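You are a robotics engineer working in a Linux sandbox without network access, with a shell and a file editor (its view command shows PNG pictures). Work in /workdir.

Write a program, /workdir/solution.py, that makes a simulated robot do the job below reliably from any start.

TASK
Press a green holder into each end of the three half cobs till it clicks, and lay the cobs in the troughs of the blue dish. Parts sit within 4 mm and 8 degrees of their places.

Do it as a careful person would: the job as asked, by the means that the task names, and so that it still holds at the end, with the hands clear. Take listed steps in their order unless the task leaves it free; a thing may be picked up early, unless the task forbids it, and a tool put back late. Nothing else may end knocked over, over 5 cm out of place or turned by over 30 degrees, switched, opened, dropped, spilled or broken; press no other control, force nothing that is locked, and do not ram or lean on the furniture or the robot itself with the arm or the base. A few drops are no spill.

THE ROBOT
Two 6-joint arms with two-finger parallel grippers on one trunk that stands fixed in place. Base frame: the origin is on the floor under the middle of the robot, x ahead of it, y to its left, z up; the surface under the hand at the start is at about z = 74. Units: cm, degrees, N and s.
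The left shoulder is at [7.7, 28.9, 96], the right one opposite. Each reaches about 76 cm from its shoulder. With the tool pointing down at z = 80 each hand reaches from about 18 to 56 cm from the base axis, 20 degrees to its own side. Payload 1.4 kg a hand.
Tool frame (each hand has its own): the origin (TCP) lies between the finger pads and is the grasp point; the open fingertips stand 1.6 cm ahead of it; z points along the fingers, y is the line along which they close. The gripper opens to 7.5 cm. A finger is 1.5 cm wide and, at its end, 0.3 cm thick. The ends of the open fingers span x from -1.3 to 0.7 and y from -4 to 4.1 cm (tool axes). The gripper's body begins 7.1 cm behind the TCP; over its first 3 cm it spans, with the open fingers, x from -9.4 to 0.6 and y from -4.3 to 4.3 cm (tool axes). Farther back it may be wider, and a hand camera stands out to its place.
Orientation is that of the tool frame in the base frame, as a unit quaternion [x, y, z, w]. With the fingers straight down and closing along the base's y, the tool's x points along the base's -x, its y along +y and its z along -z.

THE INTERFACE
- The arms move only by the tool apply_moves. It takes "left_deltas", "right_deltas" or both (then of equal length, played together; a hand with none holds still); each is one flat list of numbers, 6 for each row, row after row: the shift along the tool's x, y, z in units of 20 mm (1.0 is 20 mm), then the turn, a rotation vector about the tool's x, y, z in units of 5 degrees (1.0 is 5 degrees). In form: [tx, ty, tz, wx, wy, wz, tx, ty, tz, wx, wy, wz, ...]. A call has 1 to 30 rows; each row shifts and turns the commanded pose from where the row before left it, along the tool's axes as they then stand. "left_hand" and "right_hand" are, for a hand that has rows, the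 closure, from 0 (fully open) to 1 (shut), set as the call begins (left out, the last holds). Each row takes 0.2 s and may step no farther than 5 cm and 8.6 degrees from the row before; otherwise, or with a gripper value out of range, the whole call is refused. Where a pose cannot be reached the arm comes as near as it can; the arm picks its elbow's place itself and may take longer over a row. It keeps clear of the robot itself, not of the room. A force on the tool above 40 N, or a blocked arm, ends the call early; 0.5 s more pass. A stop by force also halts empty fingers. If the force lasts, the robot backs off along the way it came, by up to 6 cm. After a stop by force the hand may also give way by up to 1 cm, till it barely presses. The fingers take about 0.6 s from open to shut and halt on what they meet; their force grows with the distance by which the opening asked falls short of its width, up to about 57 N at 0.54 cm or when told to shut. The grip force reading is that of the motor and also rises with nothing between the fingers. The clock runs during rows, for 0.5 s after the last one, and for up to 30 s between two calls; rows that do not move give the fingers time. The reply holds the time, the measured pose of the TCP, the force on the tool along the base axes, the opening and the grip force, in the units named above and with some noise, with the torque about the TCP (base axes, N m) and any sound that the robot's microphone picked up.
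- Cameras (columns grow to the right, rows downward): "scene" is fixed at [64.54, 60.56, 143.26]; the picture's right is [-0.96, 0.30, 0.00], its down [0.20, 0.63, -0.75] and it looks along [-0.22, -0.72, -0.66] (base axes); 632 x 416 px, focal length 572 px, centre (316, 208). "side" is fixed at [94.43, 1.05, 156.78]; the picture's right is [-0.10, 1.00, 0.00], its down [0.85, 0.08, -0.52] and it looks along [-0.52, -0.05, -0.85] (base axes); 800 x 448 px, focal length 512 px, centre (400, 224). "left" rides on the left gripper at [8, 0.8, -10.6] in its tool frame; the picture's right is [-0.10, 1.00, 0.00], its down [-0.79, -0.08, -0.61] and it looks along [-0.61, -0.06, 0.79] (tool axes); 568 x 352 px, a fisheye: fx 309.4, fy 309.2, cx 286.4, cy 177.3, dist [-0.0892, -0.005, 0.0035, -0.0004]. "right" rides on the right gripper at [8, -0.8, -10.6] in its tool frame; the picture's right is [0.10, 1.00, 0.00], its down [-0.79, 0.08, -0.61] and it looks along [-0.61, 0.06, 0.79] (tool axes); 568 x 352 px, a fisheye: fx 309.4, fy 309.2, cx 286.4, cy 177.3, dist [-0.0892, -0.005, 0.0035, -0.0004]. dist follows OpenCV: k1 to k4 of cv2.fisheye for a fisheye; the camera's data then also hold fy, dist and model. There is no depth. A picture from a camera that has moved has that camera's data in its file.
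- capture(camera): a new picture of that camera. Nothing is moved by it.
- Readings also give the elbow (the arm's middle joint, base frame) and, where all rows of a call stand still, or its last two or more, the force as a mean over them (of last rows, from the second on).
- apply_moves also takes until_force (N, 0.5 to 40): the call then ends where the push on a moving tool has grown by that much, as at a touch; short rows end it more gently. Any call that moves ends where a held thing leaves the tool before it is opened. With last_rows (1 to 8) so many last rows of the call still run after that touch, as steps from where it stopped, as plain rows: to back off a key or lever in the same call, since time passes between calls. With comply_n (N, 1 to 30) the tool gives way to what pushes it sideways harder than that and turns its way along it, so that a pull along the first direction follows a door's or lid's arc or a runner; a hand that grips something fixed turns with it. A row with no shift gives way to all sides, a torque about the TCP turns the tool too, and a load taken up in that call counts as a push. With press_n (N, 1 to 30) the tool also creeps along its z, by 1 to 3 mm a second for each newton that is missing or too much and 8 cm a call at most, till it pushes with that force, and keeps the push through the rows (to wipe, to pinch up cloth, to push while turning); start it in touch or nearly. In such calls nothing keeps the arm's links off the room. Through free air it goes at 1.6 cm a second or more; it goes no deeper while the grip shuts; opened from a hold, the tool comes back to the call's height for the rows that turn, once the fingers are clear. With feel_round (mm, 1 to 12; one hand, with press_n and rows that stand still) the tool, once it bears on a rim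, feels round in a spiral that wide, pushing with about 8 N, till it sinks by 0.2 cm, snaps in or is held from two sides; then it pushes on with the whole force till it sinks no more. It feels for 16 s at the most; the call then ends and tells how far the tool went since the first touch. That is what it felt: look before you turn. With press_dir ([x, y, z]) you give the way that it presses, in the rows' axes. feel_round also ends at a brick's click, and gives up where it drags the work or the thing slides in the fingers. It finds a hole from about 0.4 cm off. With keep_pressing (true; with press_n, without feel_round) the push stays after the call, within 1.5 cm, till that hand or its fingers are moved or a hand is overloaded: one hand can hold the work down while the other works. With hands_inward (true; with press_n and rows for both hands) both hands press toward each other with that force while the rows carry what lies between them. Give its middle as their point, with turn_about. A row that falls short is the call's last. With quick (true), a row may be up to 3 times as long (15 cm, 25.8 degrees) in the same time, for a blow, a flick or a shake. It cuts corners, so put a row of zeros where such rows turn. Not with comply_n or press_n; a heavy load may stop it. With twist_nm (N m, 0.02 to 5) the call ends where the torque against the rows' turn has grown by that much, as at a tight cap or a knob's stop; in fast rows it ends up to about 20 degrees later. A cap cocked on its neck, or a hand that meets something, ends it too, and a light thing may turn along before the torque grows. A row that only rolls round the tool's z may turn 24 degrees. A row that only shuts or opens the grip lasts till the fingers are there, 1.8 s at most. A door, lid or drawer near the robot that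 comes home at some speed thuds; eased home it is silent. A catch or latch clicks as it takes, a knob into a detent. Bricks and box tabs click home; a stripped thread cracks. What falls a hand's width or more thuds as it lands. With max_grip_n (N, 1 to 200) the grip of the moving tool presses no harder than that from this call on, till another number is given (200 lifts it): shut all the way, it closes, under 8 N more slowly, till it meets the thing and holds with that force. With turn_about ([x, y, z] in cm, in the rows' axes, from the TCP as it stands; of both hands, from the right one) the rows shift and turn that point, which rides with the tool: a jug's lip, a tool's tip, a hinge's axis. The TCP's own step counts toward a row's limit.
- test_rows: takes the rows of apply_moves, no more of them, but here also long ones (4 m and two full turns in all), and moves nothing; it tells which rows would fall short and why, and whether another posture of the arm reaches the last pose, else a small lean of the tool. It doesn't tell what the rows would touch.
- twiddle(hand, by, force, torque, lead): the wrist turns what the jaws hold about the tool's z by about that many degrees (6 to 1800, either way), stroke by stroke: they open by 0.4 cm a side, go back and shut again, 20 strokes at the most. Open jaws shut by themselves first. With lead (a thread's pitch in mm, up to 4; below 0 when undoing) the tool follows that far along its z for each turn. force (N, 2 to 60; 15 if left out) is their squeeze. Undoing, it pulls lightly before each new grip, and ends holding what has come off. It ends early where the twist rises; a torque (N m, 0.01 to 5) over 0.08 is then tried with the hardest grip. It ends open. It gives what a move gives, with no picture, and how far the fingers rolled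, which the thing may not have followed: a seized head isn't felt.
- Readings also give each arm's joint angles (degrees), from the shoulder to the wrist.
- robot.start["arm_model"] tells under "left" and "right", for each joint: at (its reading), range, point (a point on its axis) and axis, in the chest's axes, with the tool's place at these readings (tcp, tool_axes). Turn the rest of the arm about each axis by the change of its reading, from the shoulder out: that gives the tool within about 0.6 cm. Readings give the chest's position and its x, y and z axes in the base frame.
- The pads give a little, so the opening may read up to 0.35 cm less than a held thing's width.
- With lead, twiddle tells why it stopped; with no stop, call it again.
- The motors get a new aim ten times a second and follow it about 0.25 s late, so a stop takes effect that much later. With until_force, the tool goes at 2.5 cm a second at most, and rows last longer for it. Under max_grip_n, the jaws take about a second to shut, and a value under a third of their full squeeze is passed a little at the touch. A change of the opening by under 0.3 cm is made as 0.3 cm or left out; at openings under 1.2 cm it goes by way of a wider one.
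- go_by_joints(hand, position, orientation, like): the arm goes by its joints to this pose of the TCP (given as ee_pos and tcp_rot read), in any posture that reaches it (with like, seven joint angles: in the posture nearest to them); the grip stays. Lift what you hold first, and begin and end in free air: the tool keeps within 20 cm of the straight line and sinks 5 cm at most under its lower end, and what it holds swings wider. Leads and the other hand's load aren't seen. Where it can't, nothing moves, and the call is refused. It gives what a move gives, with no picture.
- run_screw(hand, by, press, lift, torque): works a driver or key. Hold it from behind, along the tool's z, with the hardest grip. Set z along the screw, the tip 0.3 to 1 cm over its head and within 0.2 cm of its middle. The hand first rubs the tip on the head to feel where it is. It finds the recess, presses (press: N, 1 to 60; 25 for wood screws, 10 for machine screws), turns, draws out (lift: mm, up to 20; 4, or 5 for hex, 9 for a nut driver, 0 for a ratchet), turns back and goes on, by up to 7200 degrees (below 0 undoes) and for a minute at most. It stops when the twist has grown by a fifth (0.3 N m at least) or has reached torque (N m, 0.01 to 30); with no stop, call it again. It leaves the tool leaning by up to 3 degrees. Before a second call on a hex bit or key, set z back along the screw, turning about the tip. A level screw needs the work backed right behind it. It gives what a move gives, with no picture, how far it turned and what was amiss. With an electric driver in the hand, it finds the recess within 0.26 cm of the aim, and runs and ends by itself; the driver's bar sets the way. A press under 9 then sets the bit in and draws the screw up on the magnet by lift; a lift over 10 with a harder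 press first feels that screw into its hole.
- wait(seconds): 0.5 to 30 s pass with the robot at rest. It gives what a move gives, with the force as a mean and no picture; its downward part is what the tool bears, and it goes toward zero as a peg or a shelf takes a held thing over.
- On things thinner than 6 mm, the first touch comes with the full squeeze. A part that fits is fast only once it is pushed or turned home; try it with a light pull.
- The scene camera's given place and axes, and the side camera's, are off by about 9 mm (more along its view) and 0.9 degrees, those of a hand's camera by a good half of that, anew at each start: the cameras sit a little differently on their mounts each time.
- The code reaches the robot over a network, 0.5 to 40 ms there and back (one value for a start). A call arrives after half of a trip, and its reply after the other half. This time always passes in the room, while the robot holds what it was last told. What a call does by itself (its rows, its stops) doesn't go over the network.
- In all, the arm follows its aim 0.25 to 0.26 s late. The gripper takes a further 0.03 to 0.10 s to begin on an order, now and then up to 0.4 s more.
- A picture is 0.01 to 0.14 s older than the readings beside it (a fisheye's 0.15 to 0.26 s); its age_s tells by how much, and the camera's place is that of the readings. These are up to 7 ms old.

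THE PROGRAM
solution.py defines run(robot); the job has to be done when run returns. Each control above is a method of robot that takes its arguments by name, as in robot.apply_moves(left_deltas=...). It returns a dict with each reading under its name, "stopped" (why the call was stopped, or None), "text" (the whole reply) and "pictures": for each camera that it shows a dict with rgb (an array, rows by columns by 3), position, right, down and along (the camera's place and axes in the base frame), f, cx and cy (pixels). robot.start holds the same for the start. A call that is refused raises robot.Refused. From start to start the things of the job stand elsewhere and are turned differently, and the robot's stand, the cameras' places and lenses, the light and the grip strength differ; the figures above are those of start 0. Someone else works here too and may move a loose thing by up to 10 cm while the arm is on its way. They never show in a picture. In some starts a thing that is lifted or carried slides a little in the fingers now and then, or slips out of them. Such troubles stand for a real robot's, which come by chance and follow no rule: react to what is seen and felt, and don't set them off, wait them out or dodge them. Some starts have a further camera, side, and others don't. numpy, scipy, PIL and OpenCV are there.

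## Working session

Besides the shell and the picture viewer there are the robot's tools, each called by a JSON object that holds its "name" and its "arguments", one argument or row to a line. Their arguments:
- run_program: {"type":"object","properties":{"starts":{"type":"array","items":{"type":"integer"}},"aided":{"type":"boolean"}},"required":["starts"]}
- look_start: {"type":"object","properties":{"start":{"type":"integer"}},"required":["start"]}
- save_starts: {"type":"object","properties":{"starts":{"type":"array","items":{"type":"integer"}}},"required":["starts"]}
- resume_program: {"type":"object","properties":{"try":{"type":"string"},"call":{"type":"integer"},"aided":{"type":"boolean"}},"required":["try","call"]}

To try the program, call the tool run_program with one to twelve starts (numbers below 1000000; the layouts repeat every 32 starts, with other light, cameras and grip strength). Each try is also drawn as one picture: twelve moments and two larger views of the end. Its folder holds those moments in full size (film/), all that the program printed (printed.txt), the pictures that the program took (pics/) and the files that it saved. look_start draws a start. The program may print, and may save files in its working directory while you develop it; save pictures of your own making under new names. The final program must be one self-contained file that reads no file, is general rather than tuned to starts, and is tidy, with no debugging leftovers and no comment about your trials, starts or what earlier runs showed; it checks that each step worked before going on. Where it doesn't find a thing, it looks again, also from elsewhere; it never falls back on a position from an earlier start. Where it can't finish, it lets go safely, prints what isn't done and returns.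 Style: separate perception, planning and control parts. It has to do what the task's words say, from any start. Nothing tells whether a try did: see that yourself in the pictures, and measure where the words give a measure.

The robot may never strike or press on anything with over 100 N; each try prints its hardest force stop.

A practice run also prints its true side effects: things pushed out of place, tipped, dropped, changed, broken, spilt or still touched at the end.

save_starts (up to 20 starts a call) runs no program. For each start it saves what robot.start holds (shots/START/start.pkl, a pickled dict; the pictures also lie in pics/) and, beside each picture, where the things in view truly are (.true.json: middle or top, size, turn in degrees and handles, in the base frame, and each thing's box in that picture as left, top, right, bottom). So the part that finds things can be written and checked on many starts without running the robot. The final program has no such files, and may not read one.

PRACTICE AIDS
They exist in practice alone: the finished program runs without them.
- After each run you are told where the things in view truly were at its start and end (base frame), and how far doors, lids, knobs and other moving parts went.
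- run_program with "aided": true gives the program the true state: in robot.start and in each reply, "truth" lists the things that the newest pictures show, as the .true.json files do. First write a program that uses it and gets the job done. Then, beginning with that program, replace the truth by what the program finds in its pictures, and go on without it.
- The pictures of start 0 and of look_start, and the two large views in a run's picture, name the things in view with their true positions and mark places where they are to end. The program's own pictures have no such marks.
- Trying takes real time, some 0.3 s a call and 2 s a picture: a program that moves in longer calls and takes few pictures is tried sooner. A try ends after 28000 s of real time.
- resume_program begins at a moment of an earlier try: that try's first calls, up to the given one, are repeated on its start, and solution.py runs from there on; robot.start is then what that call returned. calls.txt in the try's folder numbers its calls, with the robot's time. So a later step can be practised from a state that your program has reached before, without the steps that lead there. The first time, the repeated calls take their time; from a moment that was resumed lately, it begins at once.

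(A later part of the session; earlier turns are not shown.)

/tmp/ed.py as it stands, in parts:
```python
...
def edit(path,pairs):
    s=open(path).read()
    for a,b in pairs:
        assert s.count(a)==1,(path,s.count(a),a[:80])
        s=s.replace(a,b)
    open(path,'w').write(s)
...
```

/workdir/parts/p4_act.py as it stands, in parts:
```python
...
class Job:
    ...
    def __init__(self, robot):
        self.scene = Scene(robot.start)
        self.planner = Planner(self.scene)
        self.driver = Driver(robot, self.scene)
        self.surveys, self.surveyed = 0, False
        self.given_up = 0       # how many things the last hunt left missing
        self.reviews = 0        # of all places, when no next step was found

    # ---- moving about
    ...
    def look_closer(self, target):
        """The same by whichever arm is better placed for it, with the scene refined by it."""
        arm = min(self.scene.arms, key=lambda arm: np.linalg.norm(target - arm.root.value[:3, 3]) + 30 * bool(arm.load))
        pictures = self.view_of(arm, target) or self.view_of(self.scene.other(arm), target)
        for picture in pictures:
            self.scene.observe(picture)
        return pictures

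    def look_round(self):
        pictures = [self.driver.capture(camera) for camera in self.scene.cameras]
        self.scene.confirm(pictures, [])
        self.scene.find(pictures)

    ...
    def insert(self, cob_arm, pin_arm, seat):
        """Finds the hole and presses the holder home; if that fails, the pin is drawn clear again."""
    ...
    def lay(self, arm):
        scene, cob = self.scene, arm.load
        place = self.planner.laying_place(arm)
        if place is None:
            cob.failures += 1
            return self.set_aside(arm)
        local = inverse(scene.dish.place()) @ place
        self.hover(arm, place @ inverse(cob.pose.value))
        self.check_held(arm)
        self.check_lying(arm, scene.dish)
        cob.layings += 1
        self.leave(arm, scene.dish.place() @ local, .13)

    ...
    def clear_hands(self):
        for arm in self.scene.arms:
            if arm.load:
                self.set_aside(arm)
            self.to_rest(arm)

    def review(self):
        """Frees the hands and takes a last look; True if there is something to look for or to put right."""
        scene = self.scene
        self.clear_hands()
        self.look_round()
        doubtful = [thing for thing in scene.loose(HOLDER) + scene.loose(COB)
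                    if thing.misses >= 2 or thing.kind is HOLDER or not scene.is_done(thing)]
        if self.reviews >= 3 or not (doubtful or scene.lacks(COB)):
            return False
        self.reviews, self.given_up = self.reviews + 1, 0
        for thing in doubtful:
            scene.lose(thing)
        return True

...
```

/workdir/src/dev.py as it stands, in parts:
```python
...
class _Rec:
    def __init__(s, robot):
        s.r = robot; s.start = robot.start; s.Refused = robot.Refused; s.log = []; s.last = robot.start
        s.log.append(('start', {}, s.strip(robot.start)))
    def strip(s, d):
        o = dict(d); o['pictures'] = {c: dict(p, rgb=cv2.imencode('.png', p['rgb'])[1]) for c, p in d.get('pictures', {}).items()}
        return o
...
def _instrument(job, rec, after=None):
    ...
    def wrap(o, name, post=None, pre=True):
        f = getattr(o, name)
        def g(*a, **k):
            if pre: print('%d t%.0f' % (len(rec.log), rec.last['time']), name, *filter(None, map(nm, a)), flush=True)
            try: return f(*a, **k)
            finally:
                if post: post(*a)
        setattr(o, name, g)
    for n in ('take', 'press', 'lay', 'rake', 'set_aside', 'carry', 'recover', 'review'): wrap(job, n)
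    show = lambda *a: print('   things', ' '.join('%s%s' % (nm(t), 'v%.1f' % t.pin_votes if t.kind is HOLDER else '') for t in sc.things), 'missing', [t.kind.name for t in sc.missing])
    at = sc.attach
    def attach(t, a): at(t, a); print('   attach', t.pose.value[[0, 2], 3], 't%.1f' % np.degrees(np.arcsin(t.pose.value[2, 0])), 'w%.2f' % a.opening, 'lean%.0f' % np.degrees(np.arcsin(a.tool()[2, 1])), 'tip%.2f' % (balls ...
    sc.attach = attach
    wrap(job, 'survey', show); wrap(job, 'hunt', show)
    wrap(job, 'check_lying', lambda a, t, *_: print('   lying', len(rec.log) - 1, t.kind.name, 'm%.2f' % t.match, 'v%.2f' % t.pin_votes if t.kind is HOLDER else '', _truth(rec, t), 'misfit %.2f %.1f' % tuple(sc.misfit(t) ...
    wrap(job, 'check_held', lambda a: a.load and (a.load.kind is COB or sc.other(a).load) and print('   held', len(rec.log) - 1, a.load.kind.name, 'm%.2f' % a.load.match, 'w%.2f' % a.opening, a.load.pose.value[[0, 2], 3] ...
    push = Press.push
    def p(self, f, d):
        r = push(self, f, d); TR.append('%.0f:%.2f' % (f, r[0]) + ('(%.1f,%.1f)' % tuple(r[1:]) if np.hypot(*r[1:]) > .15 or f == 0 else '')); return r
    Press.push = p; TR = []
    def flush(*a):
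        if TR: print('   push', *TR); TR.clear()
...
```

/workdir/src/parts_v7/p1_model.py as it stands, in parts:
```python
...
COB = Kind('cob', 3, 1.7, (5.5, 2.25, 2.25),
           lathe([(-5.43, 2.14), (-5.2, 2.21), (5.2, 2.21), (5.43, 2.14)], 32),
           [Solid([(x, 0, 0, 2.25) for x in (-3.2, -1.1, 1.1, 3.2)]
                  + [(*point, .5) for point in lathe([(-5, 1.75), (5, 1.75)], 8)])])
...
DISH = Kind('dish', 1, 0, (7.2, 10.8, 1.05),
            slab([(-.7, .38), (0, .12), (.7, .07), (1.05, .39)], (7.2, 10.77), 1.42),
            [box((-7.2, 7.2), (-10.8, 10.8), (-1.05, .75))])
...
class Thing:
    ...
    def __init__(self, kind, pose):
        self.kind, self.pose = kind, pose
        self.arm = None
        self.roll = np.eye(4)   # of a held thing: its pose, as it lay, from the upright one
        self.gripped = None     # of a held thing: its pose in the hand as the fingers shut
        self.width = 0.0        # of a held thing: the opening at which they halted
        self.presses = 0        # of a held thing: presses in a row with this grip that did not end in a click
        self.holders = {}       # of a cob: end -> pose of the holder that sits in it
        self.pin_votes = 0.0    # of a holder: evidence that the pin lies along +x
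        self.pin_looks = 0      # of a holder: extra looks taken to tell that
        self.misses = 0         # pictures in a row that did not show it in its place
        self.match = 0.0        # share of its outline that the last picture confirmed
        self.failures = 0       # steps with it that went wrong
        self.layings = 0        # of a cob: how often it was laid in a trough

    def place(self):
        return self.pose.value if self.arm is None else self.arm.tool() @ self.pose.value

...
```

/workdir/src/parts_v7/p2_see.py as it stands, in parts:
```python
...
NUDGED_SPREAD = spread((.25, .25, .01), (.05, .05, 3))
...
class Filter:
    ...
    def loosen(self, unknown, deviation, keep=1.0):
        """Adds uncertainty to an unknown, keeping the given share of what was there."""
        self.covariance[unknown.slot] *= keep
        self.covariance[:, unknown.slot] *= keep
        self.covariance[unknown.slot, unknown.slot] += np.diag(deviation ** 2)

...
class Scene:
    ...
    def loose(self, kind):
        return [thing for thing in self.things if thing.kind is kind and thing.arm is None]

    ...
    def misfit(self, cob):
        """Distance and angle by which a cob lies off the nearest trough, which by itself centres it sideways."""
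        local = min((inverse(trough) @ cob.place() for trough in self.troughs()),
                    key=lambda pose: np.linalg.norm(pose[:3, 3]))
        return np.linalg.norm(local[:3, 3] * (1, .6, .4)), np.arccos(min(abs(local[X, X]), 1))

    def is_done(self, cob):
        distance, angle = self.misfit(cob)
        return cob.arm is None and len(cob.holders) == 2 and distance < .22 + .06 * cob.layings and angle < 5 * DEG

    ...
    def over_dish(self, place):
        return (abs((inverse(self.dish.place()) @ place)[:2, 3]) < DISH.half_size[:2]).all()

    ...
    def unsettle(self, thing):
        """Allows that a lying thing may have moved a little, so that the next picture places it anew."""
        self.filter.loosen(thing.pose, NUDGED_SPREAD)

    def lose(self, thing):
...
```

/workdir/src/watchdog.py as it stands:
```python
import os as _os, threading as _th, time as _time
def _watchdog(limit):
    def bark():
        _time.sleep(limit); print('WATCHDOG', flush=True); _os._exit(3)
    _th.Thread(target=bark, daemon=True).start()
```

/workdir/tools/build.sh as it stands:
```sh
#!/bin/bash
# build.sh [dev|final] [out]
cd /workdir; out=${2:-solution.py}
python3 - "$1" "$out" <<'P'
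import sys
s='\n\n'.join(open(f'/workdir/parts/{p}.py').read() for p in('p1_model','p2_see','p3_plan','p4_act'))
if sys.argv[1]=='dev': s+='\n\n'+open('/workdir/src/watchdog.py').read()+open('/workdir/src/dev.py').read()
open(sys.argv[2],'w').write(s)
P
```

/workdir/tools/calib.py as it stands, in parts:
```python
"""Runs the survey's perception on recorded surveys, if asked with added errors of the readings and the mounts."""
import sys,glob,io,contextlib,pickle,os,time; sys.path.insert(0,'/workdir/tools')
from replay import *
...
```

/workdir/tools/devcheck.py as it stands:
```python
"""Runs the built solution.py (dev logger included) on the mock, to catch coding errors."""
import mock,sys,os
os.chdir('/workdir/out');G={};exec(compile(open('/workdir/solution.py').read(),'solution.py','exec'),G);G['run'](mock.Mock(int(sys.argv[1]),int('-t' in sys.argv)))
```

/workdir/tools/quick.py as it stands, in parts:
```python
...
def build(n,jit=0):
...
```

```bash
cd /workdir && python3 - <<'E'
import sys
sys.path.insert(0,'/workdir/tools'); from ed import *
edit(P1,[("""        self.layings = 0        # of a cob: how often it was laid in a trough
""","""        self.allowance = .4     # of a cob: how far off a trough it may seem to lie
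""")])
edit(P2,[("""distance < .22 + .06 * cob.layings and angle""","""distance < cob.allowance and angle"""),
("""        \"\"\"Allows that a lying thing may have moved a little, so that the next picture places it anew.\"\"\"
        self.filter.loosen(thing.pose, NUDGED_SPREAD)
""","""        \"\"\"Allows that a lying thing may have moved a little; the dish and what it holds move least.\"\"\"
        self.filter.loosen(thing.pose, NUDGED_SPREAD / (3 if self.over_dish(thing.place()) else 1))

    def reconsider(self, allowance):
        \"\"\"Lets the next pictures place dish and cobs anew, and tell whether the cobs lie as near as this.\"\"\"
        for thing in self.loose(DISH) + self.loose(COB):
            self.filter.loosen(thing.pose, NUDGED_SPREAD)
            thing.allowance = allowance
""")])
edit(P4,[("""        cob.layings += 1
""","""        cob.allowance = max(cob.allowance + .05, .45)   # from here it is seen only roughly
"""),
("""        self.reviews = 0        # of all places, when no next step was found
""","""        self.reviews = 0        # of all places, when no next step was left
"""),
("""        \"\"\"Frees the hands and takes a last look; True if there is something to look for or to put right.\"\"\"
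        scene = self.scene
        self.clear_hands()
        self.look_round()
""","""        \"\"\"Frees the hands and takes a fresh look; True if there is something to look for or to put right.\"\"\"
        scene = self.scene
        self.clear_hands()
        scene.reconsider(.25 + .035 * self.reviews)
        self.look_closer(scene.dish.place()[:3, 3])
        self.clear_hands()
        self.look_round()
"""),
("if self.reviews >= 3 or not","if self.reviews >= 4 or not")])
edit('/workdir/src/dev.py',[("""        s.r = robot; s.start = robot.start; s.Refused = robot.Refused; s.log = []; s.last = robot.start
        s.log.append(('start', {}, s.strip(robot.start)))""","""        s.r = robot; s.start = dict(robot.start); s.Refused = robot.Refused; s.log = []; s.last = robot.start
        if NO_SIDE: s.start['pictures'] = {c: p for c, p in s.start['pictures'].items() if c != 'side'}
        s.log.append(('start', {}, s.strip(s.start)))"""),
("    wrap(job, 'survey', show);","    wrap(job, 'review', lambda: print('   fits', *['%.2f' % sc.misfit(c)[0] for c in sc.loose(COB)]), False)\n    wrap(job, 'survey', show);")])
edit('/workdir/tools/build.sh',[("if sys.argv[1]=='dev': s+='\\n\\n'+","if sys.argv[1] in('dev','noside'): s+='\\n\\nNO_SIDE = %s\\n'%(sys.argv[1]=='noside')+")])
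E
grep -n layings parts/*.py tools/*.py; tools/build.sh noside && cd tools && export OMP_NUM_THREADS=1 OPENBLAS_NUM_THREADS=1; (timeout 400 python3 devcheck.py 14 > /tmp/d1.txt 2>&1 & timeout 400 python3 devcheck.py 5 > /tmp/d2.txt 2>&1; wait); tail -n 8 /tmp/d1.txt /tmp/d2.txt | cut -c1-300; tail -5 ../out/log.txt
```

```text
==> /tmp/d1.txt <==
cpu 60 snaps 8 ['Done.']

==> /tmp/d2.txt <==
cpu 56 snaps 7 ['Done.']
   lying 457 dish m1.00   
   lying 464 cob m1.00   misfit 0.04 0.1
465 t746 review
   fits 0.02 0.06 0.05
Done.
```

{"name": "run_program", "arguments": {
  "starts": [96,98,99,100,102,109,110,239,115,116,122,127],
  "aided": true
}}

```text
start 96: the program ran to its end; ended at 804 s after 514 calls; force stops 0; side effects: none; picture: runs/031_start96/film.png
truly, at the start (base frame, cm): corn dish middle [52.3, -9.2, 75.0], turned -138.0 degrees; half corn cob middle [54.2, 15.4, 76.2], turned -163.0 degrees; half corn cob middle [39.1, -0.3, 76.2], turned -131.0 degrees; half corn cob middle [29.1, -11.1, 76.2], turned -72.0 degrees; corn holder middle [46.5, 7.9, 74.9], turned -121.0 degrees; corn holder middle [63.3, 2.4, 74.9], turned -92.0 degrees; corn holder middle [74.4, -1.6, 74.9], turned -121.0 degrees; corn holder middle [44.9, -20.5, 74.9], turned -25.0 degrees; corn holder middle [36.4, -27.7, 74.9], turned 5.0 degrees; corn holder middle [40.0, -32.0, 74.9], turned 56.0 degrees; crooked bamboo piece middle [19.6, -27.5, 75.0], turned -45.0 degrees; zigzag bamboo piece middle [27.8, -37.0, 75.0], turned -133.0 degrees; tee bamboo piece middle [17.0, -39.3, 75.0], turned -47.0 degrees; thick bamboo piece middle [25.1, -47.4, 75.0], turned 41.0 degrees; leaflet middle [66.6, -29.2, 87.3], turned -137.0 degrees; iron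 frame middle [11.0, -54.8, 74.9], turned -135.0 degrees
truly, at the end (base frame, cm): corn dish middle [52.4, -9.2, 75.0], turned -138.0 degrees; half corn cob middle [47.9, -4.3, 76.9], turned -138.0 degrees; half corn cob middle [56.7, -14.3, 76.9], turned -138.0 degrees; half corn cob middle [52.3, -9.2, 76.9], turned -138.0 degrees; corn holder middle [52.2, -18.4, 76.9], turned -48.0 degrees; corn holder middle [61.3, -10.1, 76.9], turned -48.0 degrees; corn holder middle [43.3, -8.5, 76.9], turned 132.0 degrees; corn holder middle [56.9, -5.0, 76.9], turned -48.0 degrees; corn holder middle [52.5, -0.2, 76.9], turned -48.0 degrees; corn holder middle [47.7, -13.3, 76.9], turned -48.0 degrees; zigzag bamboo piece middle [27.8, -37.0, 75.0], turned -133.0 degrees; crooked bamboo piece middle [19.6, -27.5, 75.0], turned -45.0 degrees; thick bamboo piece middle [25.1, -47.4, 75.0], turned 41.0 degrees; tee bamboo piece middle [17.0, -39.3, 75.0], turned -47.0 degrees; leaflet middle [66.6, -29.2, 87.3], turned -137.0 degrees; iron frame middle [11.0, -54.8, 74.9], turned -135.0 degrees
cpu 38 snaps 6 ['Trouble: a holder is not where it was', 'Done.']

start 98: the program ran to its end; ended at 1048 s after 627 calls; force stops 0; side effects: none; picture: runs/031_start98/film.png
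truly, at the start (base frame, cm): corn dish middle [51.8, -11.7, 75.0], turned -135.0 degrees; half corn cob middle [56.2, 13.9, 76.2], turned 91.0 degrees; half corn cob middle [42.4, 2.9, 76.2], turned -113.0 degrees; half corn cob middle [30.6, -9.3, 76.2], turned 49.0 degrees; corn holder middle [65.8, 6.0, 74.9], turned -114.0 degrees; corn holder middle [59.6, -1.4, 74.9], turned -65.0 degrees; corn holder middle [72.3, -1.8, 74.9], turned -144.0 degrees; corn holder middle [37.1, -15.9, 74.9], turned -24.0 degrees; corn holder middle [32.9, -28.9, 74.9], turned 45.0 degrees; corn holder middle [45.6, -28.0, 74.9], turned 52.0 degrees; crooked bamboo piece middle [19.6, -27.5, 75.0], turned -45.0 degrees; zigzag bamboo piece middle [27.8, -37.0, 75.0], turned -133.0 degrees; tee bamboo piece middle [17.0, -39.3, 75.0], turned -47.0 degrees; thick bamboo piece middle [25.1, -47.4, 75.0], turned 41.0 degrees; leaflet middle [69.4, -26.1, 87.3], turned -135.0 degrees
truly, at the end (base frame, cm): corn dish middle [51.8, -11.7, 75.0], turned -135.0 degrees; half corn cob middle [47.2, -7.1, 77.0], turned -135.0 degrees; half corn cob middle [56.4, -16.3, 76.9], turned -135.0 degrees; half corn cob middle [51.8, -11.7, 76.9], turned 45.0 degrees; corn holder middle [52.0, -20.7, 76.9], turned -45.0 degrees; corn holder middle [51.6, -2.6, 76.9], turned -45.0 degrees; corn holder middle [60.8, -11.9, 76.9], turned -45.0 degrees; corn holder middle [56.2, -7.3, 76.9], turned -45.0 degrees; corn holder middle [47.4, -16.0, 76.9], turned -45.0 degrees; corn holder middle [42.8, -11.5, 76.9], turned -45.0 degrees; zigzag bamboo piece middle [27.8, -37.0, 75.0], turned -133.0 degrees; crooked bamboo piece middle [19.6, -27.5, 75.0], turned -45.0 degrees; tee bamboo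 piece middle [17.0, -39.3, 75.0], turned -47.0 degrees; thick bamboo piece middle [25.1, -47.4, 75.0], turned 41.0 degrees; leaflet middle [69.4, -26.1, 87.3], turned -135.0 degrees; iron frame middle [11.0, -54.8, 74.9], turned -135.0 degrees
cpu 85 snaps 6 ['Trouble: the right hand does not hold its holder', 'Trouble: something is in the way of the right hand', 'Done.']

start 99: the program ran to its end; ended at 816 s after 500 calls; force stops 0; side effects: none; picture: runs/031_start99/film.png
truly, at the start (base frame, cm): corn dish middle [53.3, -4.4, 75.0], turned -134.0 degrees; half corn cob middle [58.2, 24.1, 76.2], turned 0.0 degrees; half corn cob middle [47.1, 13.5, 76.2], turned -138.0 degrees; half corn cob middle [27.8, -4.3, 76.2], turned -152.0 degrees; corn holder middle [68.7, 15.1, 74.9], turned -114.0 degrees; corn holder middle [64.7, 0.5, 74.9], turned -59.0 degrees; corn holder middle [68.7, 7.1, 74.9], turned -158.0 degrees; corn holder middle [43.9, -9.3, 74.9], turned -43.0 degrees; corn holder middle [33.6, -18.0, 74.9], turned 35.0 degrees; corn holder middle [38.9, -22.8, 74.9], turned 91.0 degrees; leaflet middle [26.6, -63.4, 87.3], turned -135.0 degrees; thick bamboo piece middle [25.1, -40.4, 75.0], turned 41.0 degrees; zigzag bamboo piece middle [27.8, -29.9, 75.0], turned -133.0 degrees; tee bamboo piece middle [17.0, -32.2, 75.0], turned -47.0 degrees; iron frame middle [11.0, -47.7, 74.9], turned -135.0 degrees; crooked bamboo piece middle [19.6, -20.4, 75.0], turned -45.0 degrees
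truly, at the end (base frame, cm): corn dish middle [53.3, -4.4, 75.0], turned -134.0 degrees; half corn cob middle [53.3, -4.3, 76.9], turned -132.0 degrees; half corn cob middle [58.1, -8.9, 76.9], turned -135.0 degrees; half corn cob middle [48.7, 0.2, 77.0], turned 46.0 degrees; corn holder middle [57.5, 0.3, 76.9], turned -42.0 degrees; corn holder middle [44.4, -4.3, 77.0], turned 136.0 degrees; corn holder middle [62.5, -4.5, 76.9], turned -45.0 degrees; corn holder middle [52.9, 4.7, 77.0], turned -44.0 degrees; corn holder middle [49.1, -8.9, 76.9], turned -42.0 degrees; corn holder middle [53.7, -13.3, 76.9], turned -45.0 degrees; zigzag bamboo piece middle [27.8, -29.9, 75.0], turned -133.0 degrees; thick bamboo piece middle [25.1, -40.4, 75.0], turned 41.0 degrees; crooked bamboo piece middle [19.6, -20.4, 75.0], turned -45.0 degrees; tee bamboo piece middle [17.0, -32.2, 75.0], turned -47.0 degrees; iron frame middle [11.0, -47.7, 74.9], turned -135.0 degrees; leaflet middle [26.6, -63.4, 87.3], turned -135.0 degrees
cpu 44 snaps 6 ['Done.']

start 100: the program ran to its end; ended at 781 s after 478 calls; force stops 0; side effects: none; picture: runs/031_start100/film.png
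truly, at the start (base frame, cm): corn dish middle [54.1, -2.0, 75.0], turned -136.0 degrees; half corn cob middle [57.1, 21.9, 76.2], turned -178.0 degrees; half corn cob middle [43.0, 10.9, 76.2], turned -141.0 degrees; half corn cob middle [26.0, -9.6, 76.2], turned 129.0 degrees; corn holder middle [68.5, 14.3, 74.9], turned -124.0 degrees; corn holder middle [64.5, 9.1, 74.9], turned -53.0 degrees; corn holder middle [72.1, 6.6, 74.9], turned -139.0 degrees; corn holder middle [37.5, -10.8, 74.9], turned -21.0 degrees; corn holder middle [37.6, -22.4, 74.9], turned 43.0 degrees; corn holder middle [47.0, -19.0, 74.9], turned 74.0 degrees; crooked bamboo piece middle [19.6, -20.4, 75.0], turned -45.0 degrees; zigzag bamboo piece middle [27.8, -29.9, 75.0], turned -133.0 degrees; tee bamboo piece middle [17.0, -32.2, 75.0], turned -47.0 degrees; hooked bamboo piece middle [10.5, -23.9, 75.0], turned -131.0 degrees; thick bamboo piece middle [25.1, -40.4, 75.0], turned 41.0 degrees; leaflet middle [67.5, -21.4, 87.3], turned -137.0 degrees
truly, at the end (base frame, cm): corn dish middle [54.1, -2.0, 75.0], turned -136.0 degrees; half corn cob middle [54.2, -2.1, 77.0], turned -136.0 degrees; half corn cob middle [58.6, -6.9, 76.9], turned -136.0 degrees; half corn cob middle [49.4, 2.6, 76.9], turned 44.0 degrees; corn holder middle [54.1, -11.3, 76.9], turned -46.0 degrees; corn holder middle [63.0, -2.6, 76.9], turned -46.0 degrees; corn holder middle [58.6, 2.3, 77.0], turned 134.0 degrees; corn holder middle [49.7, -6.4, 77.0], turned -46.0 degrees; corn holder middle [44.9, -1.7, 76.9], turned -46.0 degrees; corn holder middle [53.9, 6.9, 76.9], turned -46.0 degrees; zigzag bamboo piece middle [27.8, -29.9, 75.0], turned -133.0 degrees; thick bamboo piece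 middle [25.1, -40.4, 75.0], turned 41.0 degrees; crooked bamboo piece middle [19.6, -20.4, 75.0], turned -45.0 degrees; tee bamboo piece middle [17.0, -32.2, 75.0], turned -47.0 degrees; hooked bamboo piece middle [10.5, -23.9, 75.0], turned -131.0 degrees; leaflet middle [67.5, -21.4, 87.3], turned -137.0 degrees
cpu 43 snaps 6 ['Done.']

start 102: the program ran to its end; ended at 859 s after 535 calls; force stops 0; side effects: none; picture: runs/031_start102/film.png
truly, at the start (base frame, cm): corn dish middle [54.2, -10.1, 75.0], turned -128.0 degrees; half corn cob middle [54.2, 14.4, 76.2], turned 117.0 degrees; half corn cob middle [39.8, -0.8, 76.2], turned -138.0 degrees; half corn cob middle [30.2, -9.5, 76.2], turned -99.0 degrees; corn holder middle [65.4, 5.5, 74.9], turned -123.0 degrees; corn holder middle [59.5, 0.4, 74.9], turned -42.0 degrees; corn holder middle [71.9, 3.3, 74.9], turned -165.0 degrees; corn holder middle [42.8, -16.3, 74.9], turned -38.0 degrees; corn holder middle [31.5, -26.6, 74.9], turned -4.0 degrees; corn holder middle [40.9, -30.3, 74.9], turned 51.0 degrees; crooked bamboo piece middle [19.6, -27.5, 75.0], turned -45.0 degrees; zigzag bamboo piece middle [27.8, -37.0, 75.0], turned -133.0 degrees; tee bamboo piece middle [17.0, -39.3, 75.0], turned -47.0 degrees; hooked bamboo piece middle [10.5, -31.0, 75.0], turned -131.0 degrees; thick bamboo piece middle [25.1, -47.4, 75.0], turned 41.0 degrees; leaflet middle [69.1, -28.1, 87.3], turned -135.0 degrees
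truly, at the end (base frame, cm): corn dish middle [54.2, -10.0, 75.0], turned -128.0 degrees; half corn cob middle [49.0, -6.1, 76.9], turned -128.0 degrees; half corn cob middle [54.2, -10.1, 77.0], turned -128.0 degrees; half corn cob middle [59.4, -14.2, 76.9], turned -128.0 degrees; corn holder middle [50.4, -15.0, 77.0], turned -38.0 degrees; corn holder middle [63.3, -9.2, 76.9], turned 142.0 degrees; corn holder middle [58.1, -5.2, 77.0], turned -38.0 degrees; corn holder middle [55.6, -19.1, 76.9], turned -38.0 degrees; corn holder middle [52.8, -1.2, 76.9], turned -38.0 degrees; corn holder middle [45.1, -10.9, 76.9], turned -38.0 degrees; zigzag bamboo piece middle [27.8, -37.0, 75.0], turned -133.0 degrees; crooked bamboo piece middle [19.6, -27.5, 75.0], turned -45.0 degrees; tee bamboo piece middle [17.0, -39.3, 75.0], turned -47.0 degrees; thick bamboo piece middle [25.1, -47.4, 75.0], turned 41.0 degrees; hooked bamboo piece middle [10.5, -31.0, 75.0], turned -131.0 degrees; leaflet middle [69.1, -28.1, 87.3], turned -135.0 degrees
cpu 47 snaps 6 ['Done.']

start 109: the program ran to its end; ended at 765 s after 461 calls; force stops 0; side effects: none; picture: runs/031_start109/film.png
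truly, at the start (base frame, cm): corn dish middle [38.0, 39.7, 75.0], turned -92.0 degrees; half corn cob middle [24.4, 60.1, 76.2], turned 179.0 degrees; half corn cob middle [21.4, 48.3, 76.2], turned -73.0 degrees; half corn cob middle [25.5, 24.1, 76.2], turned 73.0 degrees; corn holder middle [36.4, 63.1, 74.9], turned -41.0 degrees; corn holder middle [38.8, 53.5, 74.9], turned -53.0 degrees; corn holder middle [49.2, 62.3, 74.9], turned -123.0 degrees; corn holder middle [39.5, 26.5, 74.9], turned 25.0 degrees; corn holder middle [40.1, 12.9, 74.9], turned 57.0 degrees; corn holder middle [46.9, 23.7, 74.9], turned 76.0 degrees; crooked bamboo piece middle [28.3, 4.4, 75.0], turned 0.0 degrees; hooked bamboo piece middle [24.3, -4.5, 75.0], turned -86.0 degrees; tee bamboo piece middle [34.8, -5.8, 75.0], turned -2.0 degrees; zigzag bamboo piece middle [40.8, 3.5, 75.0], turned -88.0 degrees; long bamboo piece middle [27.1, -14.8, 75.0], turned -87.0 degrees; thick bamboo piece middle [46.3, -5.8, 75.0], turned 86.0 degrees
truly, at the end (base frame, cm): corn dish middle [38.0, 39.7, 75.0], turned -92.0 degrees; half corn cob middle [31.5, 39.8, 77.0], turned -92.0 degrees; half corn cob middle [38.1, 39.6, 76.9], turned -92.0 degrees; half corn cob middle [44.6, 39.3, 76.9], turned 88.0 degrees; corn holder middle [31.3, 33.6, 76.9], turned 178.0 degrees; corn holder middle [37.9, 33.4, 76.9], turned 178.0 degrees; corn holder middle [31.7, 46.0, 76.9], turned -2.0 degrees; corn holder middle [44.4, 33.1, 76.9], turned 178.0 degrees; corn holder middle [44.8, 45.5, 76.9], turned -2.0 degrees; corn holder middle [38.3, 45.8, 76.9], turned 178.0 degrees; stepped bamboo piece middle [33.8, -36.2, 75.0], turned -93.0 degrees; square bamboo piece middle [26.0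, -28.2, 75.0], turned -82.0 degrees; iron frame middle [41.5, -21.0, 74.9], turned -90.0 degrees; notched bamboo piece middle [45.8, -36.2, 75.0], turned 3.0 degrees; long bamboo piece middle [27.1, -14.8, 75.0], turned -87.0 degrees; leaflet middle [61.7, 33.7, 87.3], turned -91.0 degrees
cpu 39 snaps 6 ['Done.']

start 110: the program ran to its end; ended at 777 s after 467 calls; force stops 0; side effects: none; picture: runs/031_start110/film.png
truly, at the start (base frame, cm): corn dish middle [50.1, 35.7, 75.0], turned -86.0 degrees; half corn cob middle [34.1, 53.4, 76.2], turned -107.0 degrees; half corn cob middle [32.2, 32.5, 76.2], turned -100.0 degrees; half corn cob middle [33.6, 14.0, 76.2], turned -36.0 degrees; corn holder middle [42.8, 56.0, 74.9], turned -46.0 degrees; corn holder middle [49.5, 47.9, 74.9], turned -14.0 degrees; corn holder middle [52.4, 56.5, 74.9], turned -136.0 degrees; corn holder middle [44.9, 22.8, 74.9], turned -4.0 degrees; corn holder middle [56.1, 7.2, 74.9], turned 92.0 degrees; corn holder middle [55.3, 16.6, 74.9], turned 130.0 degrees; crooked bamboo piece middle [38.3, -0.6, 75.0], turned 0.0 degrees; hooked bamboo piece middle [34.3, -9.5, 75.0], turned -86.0 degrees; tee bamboo piece middle [44.8, -10.8, 75.0], turned -2.0 degrees; long bamboo piece middle [37.1, -19.8, 75.0], turned -87.0 degrees; zigzag bamboo piece middle [50.8, -1.5, 75.0], turned -88.0 degrees; thick bamboo piece middle [56.3, -10.8, 75.0], turned 86.0 degrees
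truly, at the end (base frame, cm): corn dish middle [50.0, 35.7, 75.0], turned -86.0 degrees; half corn cob middle [49.9, 35.8, 77.0], turned -86.0 degrees; half corn cob middle [56.7, 36.0, 77.0], turned -86.0 degrees; half corn cob middle [43.5, 35.3, 77.0], turned 94.0 degrees; corn holder middle [43.1, 41.5, 77.0], turned -176.0 degrees; corn holder middle [49.5, 42.0, 77.0], turned -176.0 degrees; corn holder middle [43.9, 29.1, 77.0], turned -176.0 degrees; corn holder middle [56.3, 42.2, 77.0], turned -176.0 degrees; corn holder middle [57.1, 29.8, 77.0], turned -176.0 degrees; corn holder middle [50.3, 29.6, 77.0], turned -176.0 degrees; square bamboo piece middle [36.0, -33.2, 75.0], turned -82.0 degrees; long bamboo piece middle [37.1, -19.8, 75.0], turned -87.0 degrees; stepped bamboo piece middle [43.8, -41.2, 75.0], turned -93.0 degrees; iron frame middle [51.5, -26.0, 74.9], turned -90.0 degrees; hooked bamboo piece middle [34.3, -9.5, 75.0], turned -86.0 degrees; tee bamboo piece middle [44.8, -10.8, 75.0], turned -2.0 degrees
cpu 34 snaps 6 ['Done.']

start 239: the program ran to its end; ended at 967 s after 568 calls; force stops 0; side effects: none; picture: runs/031_start239/film.png
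truly, at the start (base frame, cm): corn dish middle [59.2, -6.0, 75.0], turned -133.0 degrees; half corn cob middle [60.4, 19.6, 76.2], turned -141.0 degrees; half corn cob middle [49.4, 8.8, 76.2], turned -150.0 degrees; half corn cob middle [33.0, -11.2, 76.2], turned -179.0 degrees; corn holder middle [73.2, 11.7, 74.9], turned -86.0 degrees; corn holder middle [66.0, 9.5, 74.9], turned -38.0 degrees; corn holder middle [72.9, -0.3, 74.9], turned -130.0 degrees; corn holder middle [42.3, -8.1, 74.9], turned -33.0 degrees; corn holder middle [42.8, -18.9, 74.9], turned 34.0 degrees; corn holder middle [53.4, -22.8, 74.9], turned 57.0 degrees; crooked bamboo piece middle [26.7, -20.4, 75.0], turned -45.0 degrees; zigzag bamboo piece middle [34.9, -29.9, 75.0], turned -133.0 degrees; hooked bamboo piece middle [17.5, -23.9, 75.0], turned -131.0 degrees; tee bamboo piece middle [24.0, -32.2, 75.0], turned -47.0 degrees; long bamboo piece middle [12.2, -33.2, 75.0], turned -132.0 degrees; thick bamboo piece middle [32.2, -40.4, 75.0], turned 41.0 degrees
truly, at the end (base frame, cm): corn dish middle [58.8, -5.6, 75.0], turned -131.0 degrees; half corn cob middle [53.7, -1.4, 77.0], turned -131.0 degrees; half corn cob middle [63.9, -10.0, 77.0], turned -131.0 degrees; half corn cob middle [58.8, -5.7, 76.9], turned -131.0 degrees; corn holder middle [49.6, -6.1, 76.9], turned -41.0 degrees; corn holder middle [67.9, -5.2, 76.9], turned -41.0 degrees; corn holder middle [59.8, -14.7, 76.9], turned -41.0 degrees; corn holder middle [62.9, -1.0, 76.9], turned -41.0 degrees; corn holder middle [54.7, -10.4, 76.9], turned 139.0 degrees; corn holder middle [57.7, 3.3, 76.9], turned -41.0 degrees; zigzag bamboo piece middle [34.9, -29.9, 75.0], turned -133.0 degrees; tee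 bamboo piece middle [24.0, -32.2, 75.0], turned -47.0 degrees; crooked bamboo piece middle [26.7, -20.4, 75.0], turned -45.0 degrees; thick bamboo piece middle [32.2, -40.4, 75.0], turned 41.0 degrees; hooked bamboo piece middle [17.5, -23.9, 75.0], turned -131.0 degrees; long bamboo piece middle [12.2, -33.2, 75.0], turned -132.0 degrees
cpu 90 snaps 6 ['Done.']

start 115: the program ran to its end; ended at 789 s after 484 calls; force stops 0; side effects: none; picture: runs/031_start115/film.png
truly, at the start (base frame, cm): corn dish middle [54.2, -3.1, 75.0], turned -136.0 degrees; half corn cob middle [55.1, 21.7, 76.2], turned 70.0 degrees; half corn cob middle [39.2, 6.5, 76.2], turned -160.0 degrees; half corn cob middle [28.7, -6.1, 76.2], turned 92.0 degrees; corn holder middle [62.9, 15.5, 74.9], turned -105.0 degrees; corn holder middle [66.9, -0.7, 74.9], turned -58.0 degrees; corn holder middle [76.2, 6.3, 74.9], turned -170.0 degrees; corn holder middle [41.6, -13.6, 74.9], turned -51.0 degrees; corn holder middle [35.7, -25.4, 74.9], turned 31.0 degrees; corn holder middle [48.4, -21.2, 74.9], turned 81.0 degrees; crooked bamboo piece middle [19.6, -20.4, 75.0], turned -45.0 degrees; zigzag bamboo piece middle [27.8, -29.9, 75.0], turned -133.0 degrees; tee bamboo piece middle [17.0, -32.2, 75.0], turned -47.0 degrees; thick bamboo piece middle [25.1, -40.4, 75.0], turned 41.0 degrees; leaflet middle [69.1, -21.0, 87.3], turned -135.0 degrees
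truly, at the end (base frame, cm): corn dish middle [54.2, -3.1, 75.0], turned -136.0 degrees; half corn cob middle [54.2, -3.0, 77.0], turned -136.0 degrees; half corn cob middle [49.6, 1.8, 76.9], turned -136.0 degrees; half corn cob middle [58.8, -7.8, 76.9], turned 44.0 degrees; corn holder middle [54.3, -12.1, 76.9], turned -46.0 degrees; corn holder middle [63.3, -3.5, 76.9], turned -46.0 degrees; corn holder middle [58.6, 1.3, 76.9], turned -46.0 degrees; corn holder middle [54.1, 6.1, 76.9], turned 134.0 degrees; corn holder middle [49.7, -7.3, 76.9], turned -46.0 degrees; corn holder middle [45.2, -2.5, 76.9], turned 134.0 degrees; zigzag bamboo piece middle [27.8, -29.9, 75.0], turned -133.0 degrees; thick bamboo piece middle [25.1, -40.4, 75.0], turned 41.0 degrees; tee bamboo piece middle [17.0, -32.2, 75.0], turned -47.0 degrees; crooked bamboo piece middle [19.6, -20.4, 75.0], turned -45.0 degrees; leaflet middle [26.6, -63.4, 87.3], turned -135.0 degrees; iron frame middle [11.0, -47.7, 74.9], turned -135.0 degrees
cpu 44 snaps 6 ['Trouble: a holder is not where it was', 'Done.']

start 116: the program ran to its end; ended at 960 s after 606 calls; force stops 0; side effects: none; picture: runs/031_start116/film.png
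truly, at the start (base frame, cm): corn dish middle [61.6, 6.3, 75.0], turned -137.0 degrees; half corn cob middle [56.0, 25.5, 76.2], turned -104.0 degrees; half corn cob middle [45.1, 14.9, 76.2], turned -144.0 degrees; half corn cob middle [34.8, -0.4, 76.2], turned 25.0 degrees; corn holder middle [69.4, 24.3, 74.9], turned -112.0 degrees; corn holder middle [68.7, 14.3, 74.9], turned -39.0 degrees; corn holder middle [74.4, 18.9, 74.9], turned -167.0 degrees; corn holder middle [55.6, -9.5, 74.9], turned -18.0 degrees; corn holder middle [48.8, -6.7, 74.9], turned 48.0 degrees; corn holder middle [45.5, -16.1, 74.9], turned 46.0 degrees; leaflet middle [33.7, -56.3, 87.3], turned -135.0 degrees; thick bamboo piece middle [32.2, -33.3, 75.0], turned 41.0 degrees; iron frame middle [18.0, -40.7, 74.9], turned -135.0 degrees; tee bamboo piece middle [24.0, -25.2, 75.0], turned -47.0 degrees; zigzag bamboo piece middle [34.9, -22.8, 75.0], turned -133.0 degrees; notched bamboo piece middle [10.3, -54.4, 75.0], turned -42.0 degrees
truly, at the end (base frame, cm): corn dish middle [61.6, 6.3, 75.0], turned -137.0 degrees; half corn cob middle [66.0, 1.5, 76.9], turned -137.0 degrees; half corn cob middle [61.6, 6.2, 77.0], turned -137.0 degrees; half corn cob middle [57.1, 11.1, 76.9], turned 42.0 degrees; corn holder middle [61.4, -2.7, 76.9], turned -47.0 degrees; corn holder middle [70.5, 5.7, 76.9], turned -47.0 degrees; corn holder middle [66.1, 10.4, 76.9], turned -47.0 degrees; corn holder middle [57.0, 1.9, 76.9], turned -47.0 degrees; corn holder middle [52.5, 7.0, 76.9], turned 132.0 degrees; corn holder middle [61.7, 15.3, 76.9], turned -48.0 degrees; thick bamboo piece middle [32.2, -33.3, 75.0], turned 41.0 degrees; zigzag bamboo piece middle [34.9, -22.8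, 75.0], turned -133.0 degrees; tee bamboo piece middle [24.0, -25.2, 75.0], turned -47.0 degrees; crooked bamboo piece middle [26.7, -13.4, 75.0], turned -45.0 degrees; leaflet middle [33.7, -56.3, 87.3], turned -135.0 degrees; iron frame middle [18.0, -40.7, 74.9], turned -135.0 degrees
cpu 50 snaps 6 ['Done.']

start 122: the program ran to its end; ended at 876 s after 557 calls; force stops 0; side effects: none; picture: runs/031_start122/film.png
truly, at the start (base frame, cm): corn dish middle [60.7, 3.5, 75.0], turned -140.0 degrees; half corn cob middle [61.7, 26.1, 76.2], turned -155.0 degrees; half corn cob middle [48.4, 18.4, 76.2], turned -148.0 degrees; half corn cob middle [34.1, -2.4, 76.2], turned 44.0 degrees; corn holder middle [73.5, 22.1, 74.9], turned -102.0 degrees; corn holder middle [69.1, 16.1, 74.9], turned -24.0 degrees; corn holder middle [75.2, 9.8, 74.9], turned -146.0 degrees; corn holder middle [47.4, -5.4, 74.9], turned -30.0 degrees; corn holder middle [43.4, -19.8, 74.9], turned -5.0 degrees; corn holder middle [57.7, -10.9, 74.9], turned 88.0 degrees; leaflet middle [33.7, -56.3, 87.3], turned -135.0 degrees; thick bamboo piece middle [32.2, -33.3, 75.0], turned 41.0 degrees; iron frame middle [18.0, -40.7, 74.9], turned -135.0 degrees; tee bamboo piece middle [24.0, -25.2, 75.0], turned -47.0 degrees; notched bamboo piece middle [10.3, -54.4, 75.0], turned -42.0 degrees; zigzag bamboo piece middle [34.9, -22.8, 75.0], turned -133.0 degrees
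truly, at the end (base frame, cm): corn dish middle [60.6, 3.5, 75.0], turned -139.0 degrees; half corn cob middle [64.9, -1.5, 77.0], turned -141.0 degrees; half corn cob middle [60.6, 3.4, 76.9], turned -139.0 degrees; half corn cob middle [56.3, 8.5, 76.9], turned 40.0 degrees; corn holder middle [55.9, -0.6, 76.9], turned 131.0 degrees; corn holder middle [60.1, -5.4, 76.9], turned -51.0 degrees; corn holder middle [69.7, 2.4, 76.9], turned -51.0 degrees; corn holder middle [51.6, 4.5, 76.9], turned 130.0 degrees; corn holder middle [61.1, 12.5, 76.9], turned -50.0 degrees; corn holder middle [65.3, 7.5, 76.9], turned -49.0 degrees; thick bamboo piece middle [32.2, -33.3, 75.0], turned 41.0 degrees; zigzag bamboo piece middle [34.9, -22.8, 75.0], turned -133.0 degrees; tee bamboo piece middle [24.0, -25.2, 75.0], turned -47.0 degrees; crooked bamboo piece middle [26.7, -13.4, 75.0], turned -45.0 degrees; leaflet middle [33.7, -56.3, 87.3], turned -135.0 degrees; iron frame middle [18.0, -40.7, 74.9], turned -135.0 degrees
cpu 40 snaps 6 ['Done.']

start 127: the program ran to its end; ended at 843 s after 503 calls; force stops 0; side effects: none; picture: runs/031_start127/film.png
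truly, at the start (base frame, cm): corn dish middle [40.5, 43.1, 75.0], turned -90.0 degrees; half corn cob middle [25.3, 58.2, 76.2], turned -93.0 degrees; half corn cob middle [22.4, 42.7, 76.2], turned 119.0 degrees; half corn cob middle [25.0, 23.3, 76.2], turned 165.0 degrees; corn holder middle [40.0, 62.0, 74.9], turned -64.0 degrees; corn holder middle [33.6, 55.9, 74.9], turned 5.0 degrees; corn holder middle [45.9, 63.6, 74.9], turned -93.0 degrees; corn holder middle [36.0, 30.2, 74.9], turned 25.0 degrees; corn holder middle [39.8, 15.8, 74.9], turned 66.0 degrees; corn holder middle [47.0, 17.4, 74.9], turned 121.0 degrees; crooked bamboo piece middle [28.3, 4.4, 75.0], turned 0.0 degrees; hooked bamboo piece middle [24.3, -4.5, 75.0], turned -86.0 degrees; tee bamboo piece middle [34.8, -5.8, 75.0], turned -2.0 degrees; zigzag bamboo piece middle [40.8, 3.5, 75.0], turned -88.0 degrees; long bamboo piece middle [27.1, -14.8, 75.0], turned -87.0 degrees; thick bamboo piece middle [46.3, -5.8, 75.0], turned 86.0 degrees
truly, at the end (base frame, cm): corn dish middle [40.5, 43.1, 75.0], turned -90.0 degrees; half corn cob middle [47.1, 43.0, 76.9], turned -90.0 degrees; half corn cob middle [34.0, 43.2, 76.9], turned -90.0 degrees; half corn cob middle [40.5, 43.1, 76.9], turned -91.0 degrees; corn holder middle [34.0, 37.0, 76.9], turned 180.0 degrees; corn holder middle [40.6, 49.3, 76.9], turned -1.0 degrees; corn holder middle [34.1, 49.4, 76.9], turned 180.0 degrees; corn holder middle [40.5, 36.8, 76.9], turned 179.0 degrees; corn holder middle [47.1, 49.2, 76.9], turned 180.0 degrees; corn holder middle [47.0, 36.7, 76.9], turned 180.0 degrees; square bamboo piece middle [26.0, -28.2, 75.0], turned -82.0 degrees; stepped bamboo piece middle [33.8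, -36.2, 75.0], turned -93.0 degrees; iron frame middle [41.5, -21.0, 74.9], turned -90.0 degrees; notched bamboo piece middle [45.8, -36.2, 75.0], turned 3.0 degrees; long bamboo piece middle [27.1, -14.8, 75.0], turned -87.0 degrees; tee bamboo piece middle [34.8, -5.8, 75.0], turned -2.0 degrees
cpu 38 snaps 6 ['Trouble: a holder is not where it was', 'Done.']
```

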